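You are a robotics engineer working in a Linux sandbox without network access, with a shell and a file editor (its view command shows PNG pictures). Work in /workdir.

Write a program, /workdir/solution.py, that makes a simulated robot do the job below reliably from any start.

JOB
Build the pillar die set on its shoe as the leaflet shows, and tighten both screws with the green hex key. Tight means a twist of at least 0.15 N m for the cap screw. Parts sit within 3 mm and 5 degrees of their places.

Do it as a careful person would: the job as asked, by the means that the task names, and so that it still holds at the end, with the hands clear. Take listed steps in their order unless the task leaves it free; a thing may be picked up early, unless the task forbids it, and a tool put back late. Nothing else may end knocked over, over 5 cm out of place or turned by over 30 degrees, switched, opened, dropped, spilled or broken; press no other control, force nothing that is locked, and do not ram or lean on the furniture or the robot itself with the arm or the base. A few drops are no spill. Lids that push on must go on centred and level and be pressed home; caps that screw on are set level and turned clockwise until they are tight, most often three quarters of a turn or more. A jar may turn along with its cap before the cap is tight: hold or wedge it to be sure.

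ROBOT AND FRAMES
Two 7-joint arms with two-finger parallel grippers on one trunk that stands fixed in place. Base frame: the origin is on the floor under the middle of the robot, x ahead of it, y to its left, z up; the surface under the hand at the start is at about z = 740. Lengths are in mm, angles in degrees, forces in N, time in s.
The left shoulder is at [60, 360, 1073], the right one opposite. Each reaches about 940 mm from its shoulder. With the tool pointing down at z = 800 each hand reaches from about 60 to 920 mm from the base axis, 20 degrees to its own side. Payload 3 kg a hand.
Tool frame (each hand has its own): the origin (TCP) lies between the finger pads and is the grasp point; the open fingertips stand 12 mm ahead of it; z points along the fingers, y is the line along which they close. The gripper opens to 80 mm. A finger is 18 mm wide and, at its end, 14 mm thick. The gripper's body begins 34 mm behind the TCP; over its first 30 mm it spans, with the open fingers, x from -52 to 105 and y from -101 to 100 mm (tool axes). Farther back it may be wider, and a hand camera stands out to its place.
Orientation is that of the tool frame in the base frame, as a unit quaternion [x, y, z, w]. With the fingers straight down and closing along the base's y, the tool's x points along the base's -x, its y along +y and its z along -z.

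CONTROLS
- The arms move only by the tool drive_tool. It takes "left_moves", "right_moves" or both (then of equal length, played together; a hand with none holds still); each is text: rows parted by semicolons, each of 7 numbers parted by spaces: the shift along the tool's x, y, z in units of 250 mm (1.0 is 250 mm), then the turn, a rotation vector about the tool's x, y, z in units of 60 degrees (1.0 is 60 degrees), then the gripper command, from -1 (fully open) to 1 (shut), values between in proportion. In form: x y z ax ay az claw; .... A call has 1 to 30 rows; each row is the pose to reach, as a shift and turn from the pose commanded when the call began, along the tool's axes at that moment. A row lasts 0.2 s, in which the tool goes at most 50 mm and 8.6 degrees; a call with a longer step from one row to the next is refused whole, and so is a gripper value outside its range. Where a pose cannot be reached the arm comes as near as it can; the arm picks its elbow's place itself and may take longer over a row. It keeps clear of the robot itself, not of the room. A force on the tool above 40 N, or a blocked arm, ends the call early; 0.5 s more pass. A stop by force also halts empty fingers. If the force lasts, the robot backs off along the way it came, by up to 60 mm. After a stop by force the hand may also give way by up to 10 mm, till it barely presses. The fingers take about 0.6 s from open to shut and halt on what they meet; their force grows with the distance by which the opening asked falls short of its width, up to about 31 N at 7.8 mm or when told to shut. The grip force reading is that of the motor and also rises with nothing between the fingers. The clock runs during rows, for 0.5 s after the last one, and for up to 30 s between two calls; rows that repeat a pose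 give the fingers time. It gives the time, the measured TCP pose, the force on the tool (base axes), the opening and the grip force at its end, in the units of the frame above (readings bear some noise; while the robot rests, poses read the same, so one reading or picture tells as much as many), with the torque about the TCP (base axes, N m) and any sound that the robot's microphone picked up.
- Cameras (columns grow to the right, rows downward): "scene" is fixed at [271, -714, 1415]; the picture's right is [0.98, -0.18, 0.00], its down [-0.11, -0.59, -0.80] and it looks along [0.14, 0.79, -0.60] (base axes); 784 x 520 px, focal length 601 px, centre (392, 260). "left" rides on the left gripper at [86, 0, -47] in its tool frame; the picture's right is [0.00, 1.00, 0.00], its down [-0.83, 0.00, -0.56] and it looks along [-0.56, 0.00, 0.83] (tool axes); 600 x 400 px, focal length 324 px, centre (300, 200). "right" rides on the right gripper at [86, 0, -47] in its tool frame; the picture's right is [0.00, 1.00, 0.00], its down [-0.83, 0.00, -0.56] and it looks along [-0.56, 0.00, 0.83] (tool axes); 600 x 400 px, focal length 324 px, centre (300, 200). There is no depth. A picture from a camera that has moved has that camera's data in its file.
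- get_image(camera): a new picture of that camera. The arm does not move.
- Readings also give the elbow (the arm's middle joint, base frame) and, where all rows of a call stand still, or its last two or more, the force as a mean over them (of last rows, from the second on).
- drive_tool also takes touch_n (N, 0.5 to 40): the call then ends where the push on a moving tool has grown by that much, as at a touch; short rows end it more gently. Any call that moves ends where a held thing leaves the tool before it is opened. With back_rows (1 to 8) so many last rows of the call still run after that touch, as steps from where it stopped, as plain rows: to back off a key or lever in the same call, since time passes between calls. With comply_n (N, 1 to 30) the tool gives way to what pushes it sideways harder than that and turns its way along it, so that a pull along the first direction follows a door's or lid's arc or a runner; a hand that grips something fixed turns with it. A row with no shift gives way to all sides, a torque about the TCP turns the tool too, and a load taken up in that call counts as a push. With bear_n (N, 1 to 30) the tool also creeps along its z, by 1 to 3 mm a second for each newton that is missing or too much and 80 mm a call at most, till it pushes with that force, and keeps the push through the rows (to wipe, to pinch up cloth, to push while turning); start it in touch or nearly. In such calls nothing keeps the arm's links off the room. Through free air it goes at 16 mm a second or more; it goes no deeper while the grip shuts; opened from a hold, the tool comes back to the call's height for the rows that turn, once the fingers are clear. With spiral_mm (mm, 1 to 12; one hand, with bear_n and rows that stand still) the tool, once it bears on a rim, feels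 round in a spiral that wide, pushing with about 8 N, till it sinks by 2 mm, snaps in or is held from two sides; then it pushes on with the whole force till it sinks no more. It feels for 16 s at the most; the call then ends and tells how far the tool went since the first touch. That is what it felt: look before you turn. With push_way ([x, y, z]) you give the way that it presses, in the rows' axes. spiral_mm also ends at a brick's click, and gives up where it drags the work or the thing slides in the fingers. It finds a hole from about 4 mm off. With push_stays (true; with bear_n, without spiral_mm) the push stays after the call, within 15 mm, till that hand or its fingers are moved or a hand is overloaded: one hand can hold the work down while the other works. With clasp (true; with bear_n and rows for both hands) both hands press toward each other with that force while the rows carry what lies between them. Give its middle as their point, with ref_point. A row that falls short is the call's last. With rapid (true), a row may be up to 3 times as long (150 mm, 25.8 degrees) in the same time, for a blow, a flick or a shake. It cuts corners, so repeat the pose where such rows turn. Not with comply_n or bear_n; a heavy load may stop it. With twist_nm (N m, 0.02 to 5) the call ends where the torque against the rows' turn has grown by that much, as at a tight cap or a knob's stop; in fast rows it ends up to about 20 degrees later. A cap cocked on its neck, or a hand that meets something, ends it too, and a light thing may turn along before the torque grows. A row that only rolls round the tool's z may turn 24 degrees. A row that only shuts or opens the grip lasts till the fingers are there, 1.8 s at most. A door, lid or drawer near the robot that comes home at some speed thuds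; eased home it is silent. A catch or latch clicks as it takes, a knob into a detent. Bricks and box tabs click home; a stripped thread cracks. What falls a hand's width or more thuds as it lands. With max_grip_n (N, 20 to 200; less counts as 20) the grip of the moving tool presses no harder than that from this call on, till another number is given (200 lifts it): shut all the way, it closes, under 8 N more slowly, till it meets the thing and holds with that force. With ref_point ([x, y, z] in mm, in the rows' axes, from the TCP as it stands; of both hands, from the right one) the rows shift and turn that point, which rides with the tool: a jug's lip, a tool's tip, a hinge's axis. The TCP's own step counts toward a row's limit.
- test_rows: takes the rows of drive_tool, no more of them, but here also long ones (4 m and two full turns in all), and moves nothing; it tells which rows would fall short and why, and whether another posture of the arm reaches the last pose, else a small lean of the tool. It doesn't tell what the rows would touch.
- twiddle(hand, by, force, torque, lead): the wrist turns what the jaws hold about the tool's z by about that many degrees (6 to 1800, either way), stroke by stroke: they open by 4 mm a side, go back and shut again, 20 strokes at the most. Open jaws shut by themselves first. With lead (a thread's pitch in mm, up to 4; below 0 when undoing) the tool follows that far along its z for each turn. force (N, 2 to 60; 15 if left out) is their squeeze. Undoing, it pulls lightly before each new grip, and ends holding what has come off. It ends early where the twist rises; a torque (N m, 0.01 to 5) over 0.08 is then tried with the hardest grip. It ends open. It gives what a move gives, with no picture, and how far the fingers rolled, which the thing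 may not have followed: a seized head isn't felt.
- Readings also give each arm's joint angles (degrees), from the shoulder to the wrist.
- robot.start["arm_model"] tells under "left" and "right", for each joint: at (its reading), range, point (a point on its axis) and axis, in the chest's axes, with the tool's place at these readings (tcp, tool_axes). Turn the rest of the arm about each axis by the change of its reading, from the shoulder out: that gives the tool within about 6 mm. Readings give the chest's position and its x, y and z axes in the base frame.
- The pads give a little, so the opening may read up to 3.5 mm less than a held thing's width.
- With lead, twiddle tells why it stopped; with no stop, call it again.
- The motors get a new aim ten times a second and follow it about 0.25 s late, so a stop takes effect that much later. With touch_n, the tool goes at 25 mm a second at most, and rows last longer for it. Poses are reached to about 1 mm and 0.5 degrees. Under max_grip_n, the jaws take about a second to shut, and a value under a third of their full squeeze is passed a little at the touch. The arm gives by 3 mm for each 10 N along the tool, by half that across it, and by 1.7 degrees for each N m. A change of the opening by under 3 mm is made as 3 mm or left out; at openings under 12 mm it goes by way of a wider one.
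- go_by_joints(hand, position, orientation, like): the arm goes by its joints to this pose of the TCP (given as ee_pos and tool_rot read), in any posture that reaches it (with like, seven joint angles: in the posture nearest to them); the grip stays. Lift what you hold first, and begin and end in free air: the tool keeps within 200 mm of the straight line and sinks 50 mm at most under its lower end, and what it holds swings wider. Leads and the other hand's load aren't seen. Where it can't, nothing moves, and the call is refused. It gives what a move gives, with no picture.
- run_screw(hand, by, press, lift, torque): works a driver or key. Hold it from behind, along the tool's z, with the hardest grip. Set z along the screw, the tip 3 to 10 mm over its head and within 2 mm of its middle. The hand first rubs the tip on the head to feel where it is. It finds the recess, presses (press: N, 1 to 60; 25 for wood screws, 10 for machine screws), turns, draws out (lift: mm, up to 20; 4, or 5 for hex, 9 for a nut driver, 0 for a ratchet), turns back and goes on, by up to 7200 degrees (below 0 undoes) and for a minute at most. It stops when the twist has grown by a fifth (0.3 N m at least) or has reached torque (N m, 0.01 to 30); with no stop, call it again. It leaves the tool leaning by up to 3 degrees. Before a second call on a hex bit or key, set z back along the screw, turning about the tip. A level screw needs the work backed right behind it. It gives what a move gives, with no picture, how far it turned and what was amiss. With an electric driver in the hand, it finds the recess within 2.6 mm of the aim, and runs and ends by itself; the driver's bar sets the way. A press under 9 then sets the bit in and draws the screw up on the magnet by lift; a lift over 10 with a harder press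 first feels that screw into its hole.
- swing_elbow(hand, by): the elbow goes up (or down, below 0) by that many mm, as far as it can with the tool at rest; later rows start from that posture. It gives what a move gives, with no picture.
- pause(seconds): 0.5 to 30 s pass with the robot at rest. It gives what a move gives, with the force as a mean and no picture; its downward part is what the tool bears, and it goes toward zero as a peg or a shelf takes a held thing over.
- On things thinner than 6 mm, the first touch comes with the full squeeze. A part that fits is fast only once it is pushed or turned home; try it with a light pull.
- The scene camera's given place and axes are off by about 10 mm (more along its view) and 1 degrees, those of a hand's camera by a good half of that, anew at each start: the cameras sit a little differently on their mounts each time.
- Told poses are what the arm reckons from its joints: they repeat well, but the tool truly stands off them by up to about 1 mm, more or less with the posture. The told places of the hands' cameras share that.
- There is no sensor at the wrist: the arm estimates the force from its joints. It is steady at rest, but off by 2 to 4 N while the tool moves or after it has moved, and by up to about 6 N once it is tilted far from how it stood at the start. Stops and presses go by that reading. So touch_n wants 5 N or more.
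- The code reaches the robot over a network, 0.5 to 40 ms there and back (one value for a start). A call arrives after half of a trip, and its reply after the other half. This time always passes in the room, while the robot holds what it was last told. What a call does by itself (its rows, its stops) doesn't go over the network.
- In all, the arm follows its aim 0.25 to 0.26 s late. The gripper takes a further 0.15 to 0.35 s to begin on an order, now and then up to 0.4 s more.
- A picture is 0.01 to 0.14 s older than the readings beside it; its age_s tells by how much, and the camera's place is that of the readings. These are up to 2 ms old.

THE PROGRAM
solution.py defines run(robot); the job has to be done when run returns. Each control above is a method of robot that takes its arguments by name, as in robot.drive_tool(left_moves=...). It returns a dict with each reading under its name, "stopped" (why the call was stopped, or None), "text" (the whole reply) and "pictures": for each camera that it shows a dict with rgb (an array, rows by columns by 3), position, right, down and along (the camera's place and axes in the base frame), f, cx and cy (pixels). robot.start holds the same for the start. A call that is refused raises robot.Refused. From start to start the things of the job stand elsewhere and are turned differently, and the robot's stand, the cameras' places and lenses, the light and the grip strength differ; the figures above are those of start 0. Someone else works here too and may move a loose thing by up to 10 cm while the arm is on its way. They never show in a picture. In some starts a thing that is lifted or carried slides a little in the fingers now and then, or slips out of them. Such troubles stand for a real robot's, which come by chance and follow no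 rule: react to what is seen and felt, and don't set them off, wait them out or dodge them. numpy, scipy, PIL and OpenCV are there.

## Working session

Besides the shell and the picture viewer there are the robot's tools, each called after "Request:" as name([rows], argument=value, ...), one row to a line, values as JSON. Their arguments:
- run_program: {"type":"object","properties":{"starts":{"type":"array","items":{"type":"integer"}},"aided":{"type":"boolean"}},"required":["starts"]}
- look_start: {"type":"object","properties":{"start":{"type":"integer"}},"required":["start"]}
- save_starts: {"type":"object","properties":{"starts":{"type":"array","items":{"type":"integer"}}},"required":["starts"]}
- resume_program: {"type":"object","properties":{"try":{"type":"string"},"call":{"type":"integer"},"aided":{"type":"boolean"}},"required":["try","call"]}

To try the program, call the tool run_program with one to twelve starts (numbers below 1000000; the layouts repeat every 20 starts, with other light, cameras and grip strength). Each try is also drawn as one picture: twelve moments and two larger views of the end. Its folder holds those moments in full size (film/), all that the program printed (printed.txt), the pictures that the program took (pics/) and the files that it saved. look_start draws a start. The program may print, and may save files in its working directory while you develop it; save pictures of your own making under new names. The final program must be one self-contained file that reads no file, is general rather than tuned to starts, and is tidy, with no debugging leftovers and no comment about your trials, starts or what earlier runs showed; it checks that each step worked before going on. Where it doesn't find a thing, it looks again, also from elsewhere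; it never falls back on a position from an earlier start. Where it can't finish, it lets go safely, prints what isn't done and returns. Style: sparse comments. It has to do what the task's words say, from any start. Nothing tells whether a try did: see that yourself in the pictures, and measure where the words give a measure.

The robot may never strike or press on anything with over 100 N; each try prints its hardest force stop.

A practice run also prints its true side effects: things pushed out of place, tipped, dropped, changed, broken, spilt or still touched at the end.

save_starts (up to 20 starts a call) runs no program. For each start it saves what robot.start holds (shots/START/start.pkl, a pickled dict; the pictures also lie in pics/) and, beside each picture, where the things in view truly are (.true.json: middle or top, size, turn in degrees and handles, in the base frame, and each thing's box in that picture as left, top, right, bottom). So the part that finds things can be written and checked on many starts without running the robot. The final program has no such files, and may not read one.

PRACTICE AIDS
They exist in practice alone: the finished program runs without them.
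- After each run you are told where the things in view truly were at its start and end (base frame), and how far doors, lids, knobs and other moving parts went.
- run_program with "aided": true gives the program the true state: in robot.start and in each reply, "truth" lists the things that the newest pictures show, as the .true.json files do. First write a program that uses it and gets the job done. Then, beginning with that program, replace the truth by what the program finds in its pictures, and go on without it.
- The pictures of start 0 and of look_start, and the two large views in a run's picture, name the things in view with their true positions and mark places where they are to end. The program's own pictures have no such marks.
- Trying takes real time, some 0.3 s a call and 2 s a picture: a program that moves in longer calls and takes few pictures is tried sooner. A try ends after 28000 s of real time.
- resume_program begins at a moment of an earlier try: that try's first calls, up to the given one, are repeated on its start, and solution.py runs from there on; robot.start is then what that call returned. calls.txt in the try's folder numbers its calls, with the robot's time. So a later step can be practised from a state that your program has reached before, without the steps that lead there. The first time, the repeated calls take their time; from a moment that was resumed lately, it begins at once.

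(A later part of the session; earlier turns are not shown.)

```bash
cd /workdir/dev && ls -la . src && wc -l src/*.py && cat src/00_head.py src/10_shapes.py src/12_bench.py src/14_kinds.py
```

```text
.:
total 80
drwxr-xr-x 3 agent agent 4096 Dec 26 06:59 .
drwxr-xr-x 7 agent agent 4096 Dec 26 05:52 ..
-rw-r--r-- 1 agent agent  519 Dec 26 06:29 build.py
-rw-r--r-- 1 agent agent 1895 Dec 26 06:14 cal1.py
-rw-r--r-- 1 agent agent 1446 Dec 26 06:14 crops.py
-rw-r--r-- 1 agent agent 1762 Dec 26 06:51 det1.py
-rw-r--r-- 1 agent agent 1215 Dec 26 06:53 det2.py
-rw-r--r-- 1 agent agent  986 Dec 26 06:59 fake.py
-rw-r--r-- 1 agent agent 1381 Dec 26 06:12 geo1.py
-rw-r--r-- 1 agent agent  647 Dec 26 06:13 geo2.py
-rw-r--r-- 1 agent agent 3259 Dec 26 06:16 geo3.py
-rw-r--r-- 1 agent agent 1355 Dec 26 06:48 geofit.py
-rw-r--r-- 1 agent agent  962 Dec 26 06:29 hooks.py
-rw-r--r-- 1 agent agent 2872 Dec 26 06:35 lib.py
-rw-r--r-- 1 agent agent 1869 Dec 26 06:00 mini.py
-rw-r--r-- 1 agent agent  890 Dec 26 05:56 mont.py
-rw-r--r-- 1 agent agent  530 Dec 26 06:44 recal.py
drwxr-xr-x 2 agent agent 4096 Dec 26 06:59 src
-rw-r--r-- 1 agent agent  249 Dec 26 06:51 stack.py
-rw-r--r-- 1 agent agent  793 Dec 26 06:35 t_survey.py

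src:
total 96
drwxr-xr-x 2 agent agent  4096 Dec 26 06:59 .
drwxr-xr-x 3 agent agent  4096 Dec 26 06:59 ..
-rw-r--r-- 1 agent agent  2123 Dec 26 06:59 00_head.py
-rw-r--r-- 1 agent agent  6686 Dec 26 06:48 10_shapes.py
-rw-r--r-- 1 agent agent  1663 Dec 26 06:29 12_bench.py
-rw-r--r-- 1 agent agent  4154 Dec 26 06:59 14_kinds.py
-rw-r--r-- 1 agent agent  7125 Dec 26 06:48 20_view.py
-rw-r--r-- 1 agent agent  4873 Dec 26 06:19 30_kin.py
-rw-r--r-- 1 agent agent  1932 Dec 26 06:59 32_relief.py
-rw-r--r-- 1 agent agent 10975 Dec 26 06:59 34_find.py
-rw-r--r-- 1 agent agent  4073 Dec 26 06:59 35_arm.py
-rw-r--r-- 1 agent agent  6519 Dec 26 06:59 40_cell.py
-rw-r--r-- 1 agent agent  3704 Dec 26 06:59 42_board.py
-rw-r--r-- 1 agent agent  6787 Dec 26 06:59 44_scene.py
-rw-r--r-- 1 agent agent  7760 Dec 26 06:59 46_plan.py
   84 src/00_head.py
  135 src/10_shapes.py
   32 src/12_bench.py
   70 src/14_kinds.py
  136 src/20_view.py
   93 src/30_kin.py
   40 src/32_relief.py
  197 src/34_find.py
   87 src/35_arm.py
  131 src/40_cell.py
   67 src/42_board.py
  129 src/44_scene.py
  149 src/46_plan.py
 1350 total
"""Builds the pillar die set on its shoe and tightens both cap screws with the hex key."""
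import functools
import itertools
from dataclasses import dataclass

import cv2
import numpy as np
from scipy.optimize import least_squares
from scipy.spatial import ConvexHull
from scipy.spatial.transform import Rotation

X, Y, Z = np.eye(3)


# ---------------------------------------------------------------- poses (4 x 4, mm and degrees)

def pose(p=(0, 0, 0), R=np.eye(3)):
    T = np.eye(4)
    T[:3, :3], T[:3, 3] = R, p
    return T


def turn(axis, degrees):
    return pose(R=Rotation.from_rotvec(unit(axis) * degrees, degrees=True).as_matrix())


def unit(v):
    v = np.asarray(v, float)
    return v / np.maximum(np.linalg.norm(v, axis=-1, keepdims=True), 1e-12)


def inv(T):
    return pose(-T[:3, :3].T @ T[:3, 3], T[:3, :3].T)


def apply(T, points):
    return np.asarray(points, float) @ T[:3, :3].T + T[:3, 3]


def shifted(T, d):
    return pose(T[:3, 3] + d, T[:3, :3])


def nudged(T, twist):
    """T shifted by twist[:3] and turned about its own origin by twist[3:] (radians, outer axes)."""
    return pose(T[:3, 3] + twist[:3], Rotation.from_rotvec(twist[3:]).as_matrix() @ T[:3, :3])


def twist_between(A, B):
    return np.r_[B[:3, 3] - A[:3, 3], Rotation.from_matrix(B[:3, :3] @ A[:3, :3].T).as_rotvec()]


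def gap(A, B):
    d = twist_between(A, B)
    return np.linalg.norm(d[:3]), np.degrees(np.linalg.norm(d[3:]))


def angle(a, b):
    return np.degrees(np.arccos(np.clip(unit(a) @ unit(b), -1, 1)))


def swing(a, b):
    """The smallest turn that takes direction a to direction b."""
    axis = np.cross(a, b)
    if np.linalg.norm(axis) < 1e-9:
        axis = np.cross(a, X if abs(unit(a)[0]) < 0.9 else Y)
    return turn(axis, angle(a, b))


def heading(v):
    return np.degrees(np.arctan2(v[1], v[0]))


def cross(a, b):
    return np.stack([a[..., 1] * b[..., 2] - a[..., 2] * b[..., 1], a[..., 2] * b[..., 0] - a[..., 0] * b[..., 2],
                     a[..., 0] * b[..., 1] - a[..., 1] * b[..., 0]], -1)


def dot(a, b):
    return np.einsum('...i,...i', a, b)


DOWN = turn(Y, 180)


# ---------------------------------------------------------------- shapes

@dataclass
class Solid:
    """A block, or an upright rod where round. Holes are (x, y, radius) and run along z."""
    centre: np.ndarray
    half: np.ndarray
    round: bool
    colour: str
    holes: tuple
    bevel: float
    sink: float

    def distance(self, p):
        q = np.abs(p - self.centre)
        if self.round:
            a, b = np.hypot(q[..., 0], q[..., 1]) - self.half[0], q[..., 2] - self.half[2]
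            return np.hypot(np.maximum(a, 0), np.maximum(b, 0)) + np.minimum(np.maximum(a, b), 0)
        q -= self.half
        return np.linalg.norm(np.maximum(q, 0), axis=-1) + np.minimum(q.max(-1), 0)

    def span(self, eye, rays, grow=0.0):
        """Where eye + t * ray enters and leaves the solid; it misses where enter > leave."""
        o, half = eye - self.centre, self.half + grow
        rays = np.where(np.abs(rays) < 1e-9, 1e-9, rays)
        a, b = (-half - o) / rays, (half - o) / rays
        enter, leave = np.minimum(a, b).max(-1), np.maximum(a, b).min(-1)
        if self.round:
            aa = rays[..., 0] ** 2 + rays[..., 1] ** 2
            mid = -(rays[..., 0] * o[..., 0] + rays[..., 1] * o[..., 1]) / aa
            square = mid ** 2 - (o[..., 0] ** 2 + o[..., 1] ** 2 - half[0] ** 2) / aa
            root = np.sqrt(np.maximum(square, 0))
            enter, leave = np.maximum(enter, mid - root), np.where(square > 0, np.minimum(leave, mid + root), -np.inf)
        return enter, leave

    def edges(self, step):
        """Rows of point, tangent, the two face normals and the bevel (below 0 for a hole's rim)."""
        rows = []

        def ring(x, y, r, z, up, sign, bevel):
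            a = np.linspace(0, 2 * np.pi, max(12, int(2 * np.pi * r / step)), endpoint=False)
            out = np.c_[np.cos(a), np.sin(a), 0 * a]
            rows.append(np.c_[r * out + [x, y, z], cross(Z, out), np.tile(up * Z, (len(a), 1)), sign * out, 0 * a + bevel])

        for up in (-1, 1):
            z = self.centre[2] + up * self.half[2]
            if self.round:
                ring(*self.centre[:2], self.half[0], z, up, 1, self.bevel)
            for x, y, r in self.holes:
                ring(x, y, r, z - up * self.sink, up, -1, -1)
        for k, s, t in itertools.product(range(0 if self.round else 3), (-1, 1), (-1, 1)):
            along, n1, n2 = np.eye(3)[k], s * np.eye(3)[k - 1], t * np.eye(3)[k - 2]
            n = max(2, int(2 * self.half[k] / step))
            offsets = ((np.arange(n) + 0.5) / n * 2 - 1) * max(self.half[k] - 1, 1)
            points = self.centre + (n1 + n2) * self.half + np.outer(offsets, along)
            rows.append(np.c_[points, np.tile(np.r_[along, n1, n2, self.bevel], (n, 1))])
        return np.vstack(rows)

    def corners(self):
        if self.round:
            a = np.linspace(0, 2 * np.pi, 24, endpoint=False)
            return self.centre + self.half * np.vstack([np.c_[np.cos(a), np.sin(a), 0 * a + s] for s in (-1, 1)])
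        return self.centre + self.half * np.array(list(itertools.product((-1, 1), repeat=3)))


def block(size_x, size_y, z0, z1, colour='', at=(0, 0), holes=(), bevel=0.5, sink=0.0):
    return Solid(np.array([*at, (z0 + z1) / 2]), np.array([size_x, size_y, z1 - z0]) / 2, False, colour, holes, bevel, sink)


def rod(diameter, z0, z1, colour='', at=(0, 0), bore=0, bevel=1.0, sink=0.0):
    holes = ((*at, bore / 2),) if bore else ()
    return Solid(np.array([*at, (z0 + z1) / 2]), np.array([diameter, diameter, z1 - z0]) / 2, True, colour, holes, bevel, sink)


class Shape:
    def __init__(self, *solids, step=2.0):
        self.solids, self.step = solids, step
        rows = [s.edges(step) for s in solids]
        for i, row in enumerate(rows):
            outside = row[:, :3] + np.where(row[:, 12:] < 0, 0.3 + solids[i].sink, 0.3) * row[:, 6:9] + 0.3 * row[:, 9:12]
            keep = np.ones(len(row), bool)
            for other in solids[:i] + solids[i + 1:]:
                keep &= other.distance(outside) > 0
            rows[i] = row[keep]
        self.edges = np.vstack(rows)
        self.corners = np.vstack([s.corners() for s in solids])
        self.radius = np.linalg.norm(self.corners, axis=1).max()

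    def distance(self, points):
        return np.min([s.distance(points) for s in self.solids], axis=0)

    def hides(self, eye, points, grow=-0.4):
        hidden = np.zeros(len(points), bool)
        for s in self.solids:
            enter, leave = s.span(eye, points - eye, grow if grow > 0 else min(grow, -0.45 * s.bevel))
            hidden |= (enter < leave) & (enter < 1) & (leave > 0)
        return hidden

    def outline(self, eye):
        """Edge points seen from eye, their tangents, outward normals and kinds (0 contour, 1 crease, 2 hole)."""
        P, T, n1, n2, bevel = np.split(self.edges, [3, 6, 9, 12], axis=1)
        view = unit(eye - P)
        f1, f2, hole = dot(n1, view), dot(n2, view), bevel[:, 0] < 0
        seen = np.where(hole, f1 > 0.25, (f1 > 0) | (f2 > 0))
        crease = (f1 > 0) & (f2 > 0)
        normal = unit(np.where(crease[:, None], n1 + n2, np.abs(f2)[:, None] * n1 + np.abs(f1)[:, None] * n2))
        normal[hole] = n2[hole]
        P = P + np.maximum(bevel, 0) * (normal - n1 - n2)
        parts = [(P[seen], T[seen], normal[seen], np.where(hole, 2, crease.astype(int))[seen])]
        for s in self.solids:
            d = (eye - s.centre) * [1, 1, 0]
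            reach, r = np.linalg.norm(d), s.half[0]
            if s.round and reach > 1.3 * r:
                n = max(2, int(2 * s.half[2] / self.step))
                heights = np.outer(((np.arange(n) + 0.5) / n * 2 - 1) * max(s.half[2] - s.bevel, 0.5), Z)
                for side in (-1, 1):
                    out = (d * r + side * cross(Z, d) * np.sqrt(reach ** 2 - r ** 2)) / reach ** 2
                    parts.append((s.centre + r * out + heights, np.tile(Z, (n, 1)), np.tile(out, (n, 1)), np.zeros(n, int)))
        P, T, normal, kind = (np.concatenate(c) for c in zip(*parts))
        seen = ~self.hides(eye, P + 2.0 * (kind == 2)[:, None] * unit(eye - P))
        return P[seen], T[seen], normal[seen], kind[seen]


def skin(shape, step):
    """Points that cover a shape's surface."""
    points = []
    for s in shape.solids:
        grid = np.stack(np.meshgrid(*[np.linspace(-1, 1, int(np.ceil(2 * h / step)) + 1) for h in s.half]), -1).reshape(-1, 3)
        grid = grid[np.abs(grid).max(1) == 1]
        if s.round:
            grid[:, :2] = unit(grid[:, :2]) * np.abs(grid[:, :2]).max(1, keepdims=True)
        points.append(s.centre + grid * s.half)
    points = np.vstack(points)
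    return points[shape.distance(points) > -0.01]
# ---------------------------------------------------------------- the bench and the gripper

# The bench frame lies in the middle of the board's top, x toward the racks.
TABLE, TABLE_HEIGHT = -12.0, 740.0
BOARD_HALF = np.array([130.0, 290.0])
SHOE_AT, SHOE_TOP = (-25.0, 0.0), 22.0
RACK_X, RACK_TOP = 102.0, 14.0
DOWEL_Y, PILLAR_Y, KEY_Y = 27.0, 64.0, -262.0


def pair(distance, radius):
    return (0, distance, radius), (0, -distance, radius)


BOARD = Shape(block(*2 * BOARD_HALF, TABLE, 0),
              block(30.5, 152, 0, RACK_TOP, at=(RACK_X, 205)),
              block(30.5, 168, 0, RACK_TOP, at=(RACK_X, -195),
                    holes=((RACK_X, -125, 6.1), (RACK_X, -167, 3.6), (RACK_X, -205, 3.6))),
              block(24, 24, RACK_TOP, 34.3, at=(RACK_X, KEY_Y)), step=4)
SHOE = Shape(block(91.6, 172, 0, SHOE_TOP, holes=((0, 0, 7.3), *pair(DOWEL_Y, 5.8), *pair(PILLAR_Y, 8.9))))
NEST = Shape(block(112, 116, 0, 9, at=SHOE_AT), block(64, 192, 0, 9, at=SHOE_AT))
LANDMARK = Shape(*BOARD.solids, block(91.6, 172, 0, SHOE_TOP, at=SHOE_AT,
                                      holes=[(x + SHOE_AT[0], y, r) for x, y, r in SHOE.solids[0].holes]), step=4)

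FINGER = Shape(block(18, 14, -8, 12, at=(0, 7)), block(20, 19, -16, -8, at=(0, 11.5)), block(21, 22, -34, -16, at=(0, 17)))
HAND = Shape(block(42, 208, -70, -34), block(62, 208, -112, -70), block(32, 32, -77, -45, at=(-36, 0)),
             block(60, 16, -108, -62, at=(50, 0)), block(26, 28, -85, -51, at=(87, 0)), block(13, 28, -80, -60, at=(106.5, 0)),
             rod(90, -280, -107))


def finger_poses(width):
    return pose([0, width / 2, 0]), shifted(turn(Z, 180), [0, -width / 2, 0])
# ---------------------------------------------------------------- the parts

class Kind:
    """A sort of part, centred on its origin with z up as it is fitted. Plates are long along y."""

    def __init__(self, name, colour, *solids, reversible=False):
        self.name, self.colour, self.reversible = name, colour, reversible
        self.shape = Shape(*solids, step=1.5 if max(s.half.max() for s in solids) < 30 else 2.5)
        self.round = all(s.round for s in solids)
        self.skin = skin(self.shape, 7)
        self.bottom, self.top = self.shape.corners[:, 2].min(), self.shape.corners[:, 2].max()
        low, high = self.shape.corners.min(0), self.shape.corners.max(0)
        points = np.random.default_rng(0).uniform(low, high, (6000, 3))
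        inside = np.array([s.distance(points) for s in solids])
        self.weight_at = points[inside.min(0) < 0].mean(0) * Z
        for x, y, r in (hole for s in solids for hole in s.holes):
            inside[:, np.hypot(points[:, 0] - x, points[:, 1] - y) < r] = 1
        apart, chosen = np.where(inside.min(0) < -1, np.inf, 0), []
        for _ in range(48):
            chosen.append(apart.argmax())
            apart = np.minimum(apart, np.linalg.norm(points - points[chosen[-1]], axis=1))
        self.flesh = points[chosen]
        self.flesh_colours = np.array([solids[i].colour or colour for i in inside.argmin(0)[chosen]])
        self.rests = self.resting_turns()

    def resting_turns(self):
        faces, downs = ConvexHull(self.shape.corners).equations, []
        for face in faces:
            foot = self.weight_at - (face[:3] @ self.weight_at + face[3]) * face[:3]
            x, y, z = np.abs(face[:3]) * [1, 1, -1 if self.reversible or face[2] < 0 else 1]
            down = np.array([np.hypot(x, y), 0, z] if self.round else [x, y, z])
            if (faces[:, :3] @ foot + faces[:, 3]).max() < 1e-6 and all(angle(down, d) > 8 for d in downs):
                downs.append(down)
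        return [swing(down, -Z) for down in sorted(downs, key=lambda d: d[2])]

    def symmetries(self, step=15):
        spins = [turn(Z, a) for a in range(0, 360, step if self.round else 180)]
        return np.array(spins + [turn(Y, 180) @ S for S in spins if self.reversible])

    def tidy(self, T):
        """The same placement, with a reversible part's z upward and a round part's y level."""
        T = T @ turn(Y, 180) if self.reversible and T[2, 2] < 0 else T
        if self.round:
            T = shifted(turn(Z, heading(T[:3, 2])) @ turn(Y, angle(T[:3, 2], Z)), T[:3, 3])
        return T


DOWEL = Kind('dowel', 'steel', rod(9.8, -22.5, 22.5), reversible=True)
PILLAR = Kind('guide pillar', 'steel', rod(15.8, -56, 56, bevel=1.5), reversible=True)
DIE_PLATE = Kind('die plate', 'black', block(51.4, 77.4, -6, 6, holes=((0, 0, 12), *pair(DOWEL_Y, 6))), reversible=True)
BUTTON = Kind('die button', 'steel', rod(21.3, -10, 10, bore=12.2, sink=0.6), reversible=True)
BRIDGE = Kind('stripper bridge', 'yellow', block(28, 76, 2.2, 9, holes=((0, 0, 6.3), *pair(DOWEL_Y, 5.2)), sink=0.8),
              *[rod(19.5, -9, 2.2, at=(0, y), bore=10.4, sink=0.8) for y in (-DOWEL_Y, DOWEL_Y)])
SPRING = Kind('spring', 'red', rod(29.7, -25, 25, bore=16.9, bevel=1.7, sink=1.4), reversible=True)
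BUSH = Kind('guide bush', 'bronze', rod(30.2, -15, -10, bore=16.9, sink=0.8), rod(23.4, -10, 15, bore=16.9, bevel=1.8, sink=0.8))
TOP_PLATE = Kind('blue top plate', 'blue', block(51.7, 167.7, -7, 7, holes=((0, 0, 6.6), *pair(DOWEL_Y, 4.35), *pair(PILLAR_Y, 12.9))),
                 reversible=True)
PUNCH = Kind('punch', 'gold', rod(17.5, 14, 22.5, 'steel'), rod(11.5, -22.5, 14))
SHANK_PLATE = Kind('shank plate', 'black', block(29.5, 75.6, -19, -5, holes=pair(DOWEL_Y, 4.9)), rod(19.8, -5, 19, 'steel', bevel=2))
SCREW = Kind('cap screw', 'black', rod(12.7, 6, 14), rod(7.2, -14, 6, bevel=1.9))
KEY = Kind('hex key', 'green', block(15.5, 71, 34.3, 50.5, bevel=3.8), rod(13.8, 21, 34.3), rod(6.4, -50.5, 21, 'black', bevel=0.3))


@dataclass(eq=False)
class Part:
    kind: Kind
    pose: np.ndarray = None
    fitted: bool = False
    in_hand: np.ndarray = None
    last: np.ndarray = None
```

```bash
cd /workdir/dev && cat src/20_view.py src/30_kin.py src/32_relief.py
```

```text
# ---------------------------------------------------------------- pictures and edge fitting

def camera_pose(picture):
    R = Rotation.from_matrix(np.array([picture['right'], picture['down'], picture['along']]).T).as_matrix()
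    return pose(picture['position'], R)


class View:
    """A picture, its camera's pose, and the posed shapes that stand in its way."""

    def __init__(self, picture, camera, screens=()):
        self.rgb = np.asarray(picture['rgb'], np.float32)
        self.f, self.centre = picture['f'], np.array([picture['cx'], picture['cy']]) - 0.5
        self.size = np.array(self.rgb.shape[1::-1])
        self.camera, self.screens, self.maps = camera, list(screens), {}
        smooth = cv2.GaussianBlur(self.rgb, (0, 0), 0.6)
        level = cv2.GaussianBlur(self.rgb.mean(2), (0, 0), 5)[..., None] + 25
        self.slopes = [cv2.Sobel(smooth, cv2.CV_32F, *d) / (8 * level) for d in ((1, 0), (0, 1))]

    @property
    def eye(self):
        return self.camera[:3, 3]

    def relocate(self):
        """Follows a new calibration of the arm that took the picture."""
        change = inv(self.arm.bench) @ self.told @ self.arm.lens @ inv(self.camera)
        self.camera, self.screens = change @ self.camera, [(shape, change @ T) for shape, T in self.screens]

    def project(self, points):
        q = (points - self.eye) @ self.camera[:3, :3]
        depth = np.maximum(q[..., 2], 1e-3)
        return q[..., :2] / depth[..., None] * self.f + self.centre, depth

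    def rays(self, uv):
        d = (np.asarray(uv, float) - self.centre) / self.f
        return np.concatenate([d, np.ones(d.shape[:-1] + (1,))], -1) @ self.camera[:3, :3].T

    def on_level(self, uv, z):
        rays = self.rays(uv)
        return self.eye + rays * ((z - self.eye[2]) / np.minimum(rays[..., 2:], -1e-3))

    def shows(self, points, others=(), margin=3):
        uv, depth = self.project(points)
        seen = (depth > 20) & ((uv > margin) & (uv < self.size - 1 - margin)).all(-1)
        middle = points.mean(0) if len(points) else self.eye
        spread = np.linalg.norm(points - middle, axis=1).max() if len(points) else 0
        sight = middle - self.eye
        for shape, T, grow in [(*s, 2.0) for s in self.screens] + [(*o, -0.4) for o in others]:
            along = np.clip((T[:3, 3] - self.eye) @ sight / max(sight @ sight, 1e-9), 0, 1)
            if np.linalg.norm(self.eye + along * sight - T[:3, 3]) < shape.radius + spread + 3:
                back = inv(T)
                seen &= ~shape.hides(apply(back, self.eye), apply(back, points), grow)
        return seen

    def sample(self, image, uv):
        uv = np.asarray(uv, np.float32)
        flat = np.resize(uv, (uv.size // 2048 + 1, 1024, 2)) if uv.size else np.zeros((1, 1, 2), np.float32)
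        values = cv2.remap(image, flat, None, cv2.INTER_LINEAR, borderMode=cv2.BORDER_REPLICATE)
        return values.reshape(-1, *image.shape[2:])[:uv.size // 2].reshape(uv.shape[:-1] + image.shape[2:])

    def strength(self, uv, normal):
        """How strong an edge with that normal is at uv (points by offsets by 2)."""
        gx, gy = (self.sample(g, uv) for g in self.slopes)
        nx, ny = normal[:, :1, None], normal[:, 1:, None]
        across, along = gx * nx + gy * ny, gy * nx - gx * ny
        return np.maximum(np.sqrt(dot(across, across)) - 0.5 * np.sqrt(dot(along, along)), 0)

    def trace(self, shape, T, others=()):
        """A posed shape's visible edges: points, pixels, pixel normals, pixels per mm along them, kinds."""
        P, tangent, outward, kind = shape.outline(apply(inv(T), self.eye))
        P = apply(T, P)
        seen = self.shows(P, others)
        P, tangent, outward, kind = P[seen], tangent[seen] @ T[:3, :3].T, outward[seen] @ T[:3, :3].T, kind[seen]
        uv, depth = self.project(P)
        R = self.camera[:3, :3]
        J = (self.f * R.T[:2] - (uv - self.centre)[..., None] * R.T[2]) / depth[:, None, None]
        normal = unit(np.einsum('nij,nj->ni', J, tangent)[:, ::-1] * [1, -1])
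        lever = np.einsum('ni,nij->nj', normal, J)
        sign = np.where(dot(lever, outward) < 0, -1, 1)[:, None]
        return P, uv, normal * sign, lever * sign, kind

    def match(self, shape, T, reach, others=()):
        """For each visible edge point its twist Jacobian, pixels to the picture's edge and weight; the most that these could sum to."""
        P, uv, normal, lever, kind = self.trace(shape, T, others)
        if len(P) < 4:
            return np.zeros((0, 6)), np.zeros(0), np.zeros(0), 0
        steps = np.arange(-np.ceil(reach) - 1, np.ceil(reach) + 2)
        s = self.strength(uv[:, None] + steps[:, None] * normal[:, None], normal)
        left, mid, right = s[:, :-2], s[:, 1:-1], s[:, 2:]
        worth = np.where((mid >= left) & (mid > right), mid / (mid + 0.1), 0) * np.exp(-(steps[1:-1] / reach) ** 2)
        best, each = worth.argmax(1), np.arange(len(P))
        left, mid, right = left[each, best], mid[each, best], right[each, best]
        miss = steps[1:-1][best] + 0.5 * (right - left) / np.maximum(2 * mid - left - right, 1e-9)
        full = np.where(kind == 1, 0.4, 1)
        weight = np.where(worth[each, best] > 0, np.clip((mid - 0.012) / 0.06, 0, 1), 0) * full
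        return np.c_[lever, cross(P - T[:3, 3], lever)], np.where(weight > 0, miss, 0), weight, full.sum()


def stiffness(mm, degrees):
    return np.diag(np.r_[np.broadcast_to(mm, 3), np.radians(np.broadcast_to(degrees, 3))] ** -2.0)


def fit(shape, T, views, prior, others=(), reaches=(5, 4, 3, 2, 2, 2), home=None):
    """Moves T onto the views' edges, held to home by the prior. Gives the pose and what the views tell of it."""
    home = T if home is None else home
    for reach in reaches:
        matches = [v.match(shape, T, reach, others) for v in views]
        step = np.zeros(6)
        for _ in range(3):
            H, g = np.zeros((6, 6)), np.zeros(6)
            for J, miss, weight, _ in matches:
                w = weight / (1 + ((miss - J @ step) / (0.3 * reach)) ** 2)
                H, g = H + J.T @ (J * w[:, None]), g + J.T @ (w * miss)
            step = np.linalg.solve(H + prior, g - prior @ twist_between(home, T))
        T = nudged(T, step)
    return T, H


def slide(shape, T, view, reach, others=()):
    """T shifted across the view, by up to reach pixels, to where its edges fit best."""
    P, uv, normal, _, _ = view.trace(shape, T, others)
    if len(P) < 4:
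        return T
    some = slice(None, None, 1 + len(P) // 250)
    grid = np.linspace(-reach, reach, 2 * int(reach / 1.5) + 1)
    shifts = np.stack(np.meshgrid(grid, grid), -1).reshape(-1, 2)
    s = view.strength(uv[some, None] + shifts, normal[some])
    du, dv = shifts[(s / (s + 0.06)).mean(0).argmax()]
    return shifted(T, view.camera[:3, :3] @ [du, dv, 0] * view.project(P.mean(0))[1] / view.f)


def support(shape, T, views, others=()):
    """The share of a posed shape's edges that the views show."""
    matches = [v.match(shape, T, 2, others) for v in views]
    return sum(weight @ np.exp(-miss ** 2) for _, miss, weight, _ in matches) / (sum(m[3] for m in matches) + 10)

# ---------------------------------------------------------------- kinematics

def spin(axis, q):
    K = np.cross(np.eye(3), axis)
    q = np.asarray(q)[..., None, None]
    return np.eye(3) + np.sin(q) * K + (1 - np.cos(q)) * (K @ K)


def times(R, v):
    return np.einsum('...ij,...j->...i', R, v)


def one_axis(axis, p, q):
    return np.arctan2(dot(cross(p, q), axis), dot(p, q) - dot(p, axis) * dot(q, axis))


def two_axes(a, b, p, q, branch):
    """Angles about a and b, b first, that take p to q; nan where there are none."""
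    c = a @ b
    u, v = (c * dot(p, b) - dot(q, a)) / (c * c - 1), (c * dot(q, a) - dot(p, b)) / (c * c - 1)
    square = (dot(p, p) - u * u - v * v - 2 * u * v * c) / (1 - c * c)
    w = branch * np.sqrt(np.where(square >= 0, square, np.nan))
    middle = u[..., None] * a + v[..., None] * b + w[..., None] * np.cross(a, b)
    return one_axis(a, middle, q), one_axis(b, p, middle)


class Linkage:
    """One arm's joints in the base frame, with balls that cover its links."""

    def __init__(self, model, chest):
        self.rest = np.array(model['at'])
        self.low, self.high = np.array(model['range']).T
        self.points = apply(chest, model['point'])
        self.axes = unit(model['axis']) @ chest[:3, :3].T
        self.tool = chest @ pose(model['tcp'], Rotation.from_matrix(np.array(model['tool_axes']).T).as_matrix())
        shoulder, elbow, wrist = self.points[[0, 3, 4]]
        balls = [(2, shoulder + t * (self.points[2] - shoulder), 75) for t in (0, 0.4, 0.8)] + [(3, elbow, 95)]
        balls += [(4, wrist + t * self.axes[4] * np.sign((elbow - wrist) @ self.axes[4]), 68) for t in (100, 190, 280)]
        balls += [(5, wrist + t * self.axes[5], r) for t, r in ((-70, 60), (0, 62), (70, 60))]
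        balls += [(6, apply(self.tool, [0, 0, -z]), r) for z, r in ((135, 52), (200, 55), (255, 52))]
        balls += [(7, apply(self.tool, p), r) for p, r in (((0, -70, -70), 48), ((0, 70, -70), 48), ((0, 0, -60), 56),
                                                           ((92, 0, -66), 26), ((0, -48, -8), 26), ((0, 48, -8), 26))]
        self.ball_link, self.ball_at, self.ball_radius = (np.array(c) for c in zip(*balls))

    def frames(self, q):
        q = np.radians(np.asarray(q, float) - self.rest)
        R, t = np.broadcast_to(np.eye(3), q.shape[:-1] + (3, 3)), np.zeros(q.shape[:-1] + (3,))
        out = [(R, t)]
        for i in range(7):
            S = spin(self.axes[i], q[..., i])
            R, t = R @ S, t + times(R, self.points[i] - S @ self.points[i])
            out.append((R, t))
        return out

    def tool_poses(self, q):
        R, t = self.frames(q)[7]
        T = np.tile(np.eye(4), t.shape[:-1] + (1, 1))
        T[..., :3, :3], T[..., :3, 3] = R, t
        return T @ self.tool

    def balls(self, q):
        frames = self.frames(q)
        return np.stack([frames[k][0] @ p + frames[k][1] for k, p in zip(self.ball_link, self.ball_at)], -2)

    def postures(self, T):
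        """A sample of all the joint angles that put the tool at T."""
        a, (shoulder, elbow, wrist, hand) = self.axes, self.points[[0, 3, 4, 6]]
        q7 = np.radians(np.repeat(np.arange(self.low[6] + 3, self.high[6] - 2, 2.5), 4) - self.rest[6])
        flip_wrist, flip_shoulder = np.resize([1, 1, -1, -1], len(q7)), np.resize([1, -1], len(q7))
        whole, back = T @ inv(self.tool), spin(a[6], -q7)
        R, t = whole[:3, :3] @ back, apply(whole, hand - back @ hand)
        u, v = wrist - elbow, shoulder - elbow
        u, v = u - (u @ a[3]) * a[3], v - (v @ a[3]) * a[3]
        reach = R @ wrist + t - shoulder
        cosine = (u @ u + v @ v - dot(reach, reach)) / (2 * np.linalg.norm(u) * np.linalg.norm(v))
        folded = one_axis(a[3], u, v)
        q4 = folded - np.sign(folded) * np.arccos(np.where(np.abs(cosine) <= 1, cosine, np.nan))
        q5, q6 = two_axes(a[4], a[5], times(R.transpose(0, 2, 1), shoulder - t) - wrist,
                          spin(a[3], -q4) @ (shoulder - elbow) + elbow - wrist, flip_wrist)
        upper = R @ (spin(a[3], q4) @ spin(a[4], q5) @ spin(a[5], q6)).transpose(0, 2, 1)
        q1, q2 = two_axes(a[0], a[1], np.tile(a[2], (len(q7), 1)), upper @ a[2], flip_shoulder)
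        q3 = one_axis(a[2], a[1], (spin(a[1], -q2) @ spin(a[0], -q1) @ upper) @ a[1])
        q = (np.degrees(np.c_[q1, q2, q3, q4, q5, q6, q7]) + self.rest - self.low) % 360 + self.low
        return q[(q <= self.high).all(1)]

    def strain(self, q):
        """Grows as joints near their ends, the arm straightens or the elbow leaves its place."""
        room = np.minimum(q - self.low, self.high - q)
        room[..., 3] = np.minimum(room[..., 3] * 2.5, q[..., 3] - 35)
        ends = (np.maximum(30 - room, 0) ** 2).sum(-1) / 300 + 100 * (room.min(-1) < 6)
        return ends + (q[..., 2] / 60) ** 2 + (q[..., 0] / 100) ** 2 + (q[..., 4] / 130) ** 2

# ---------------------------------------------------------------- what stands in the way

FINGER_SKIN, HAND_SKIN = skin(FINGER, 4.5), skin(HAND, 11)
HAND_SKIN = HAND_SKIN[HAND_SKIN[:, 2] > -200]


class Relief:
    """The height of everything on the table, on a grid of millimetres."""
    ORIGIN, SIZE = np.array([-450, -750]), (1100, 1500)

    def __init__(self, things):
        self.height = np.full(self.SIZE, TABLE, np.float32)
        self.grown = {}
        for shape, T in things:
            back = inv(T)
            for s in shape.solids:
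                corners = apply(T, s.corners())[:, :2] - self.ORIGIN
                (i0, j0), (i1, j1) = np.clip([corners.min(0) - 1, corners.max(0) + 3], 0, self.SIZE).astype(int)
                i, j = np.mgrid[i0:i1, j0:j1]
                enter, leave = s.span(apply(back, np.stack([i + self.ORIGIN[0], j + self.ORIGIN[1], 0 * i + 900], -1)), -back[:3, 2])
                window = self.height[i0:i1, j0:j1]
                np.maximum(window, np.where(enter < leave, 900 - enter, TABLE), out=window)

    def at(self, points, margin=0):
        """The greatest height within margin of each point; the least for a margin below 0."""
        cell = 1 if margin < 10 else 5
        if margin not in self.grown:
            coarse = cv2.dilate(self.height, np.ones((cell, cell), np.uint8))[::cell, ::cell]
            self.grown[margin] = (cv2.dilate if margin > 0 else cv2.erode)(coarse, disc(abs(margin) / cell))
        grown = self.grown[margin]
        index = np.clip(((points[..., :2] - self.ORIGIN) / cell + 0.5).astype(int), 0, np.array(grown.shape) - 1)
        return grown[index[..., 0], index[..., 1]]

    def headroom(self, points, margin):
        return (points[..., 2] - self.at(points, margin)).min(-1, initial=np.inf)


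def disc(radius):
    r = np.arange(-int(radius), int(radius) + 1)
    return (np.hypot(r[:, None], r) <= radius + 0.01).astype(np.uint8)
```

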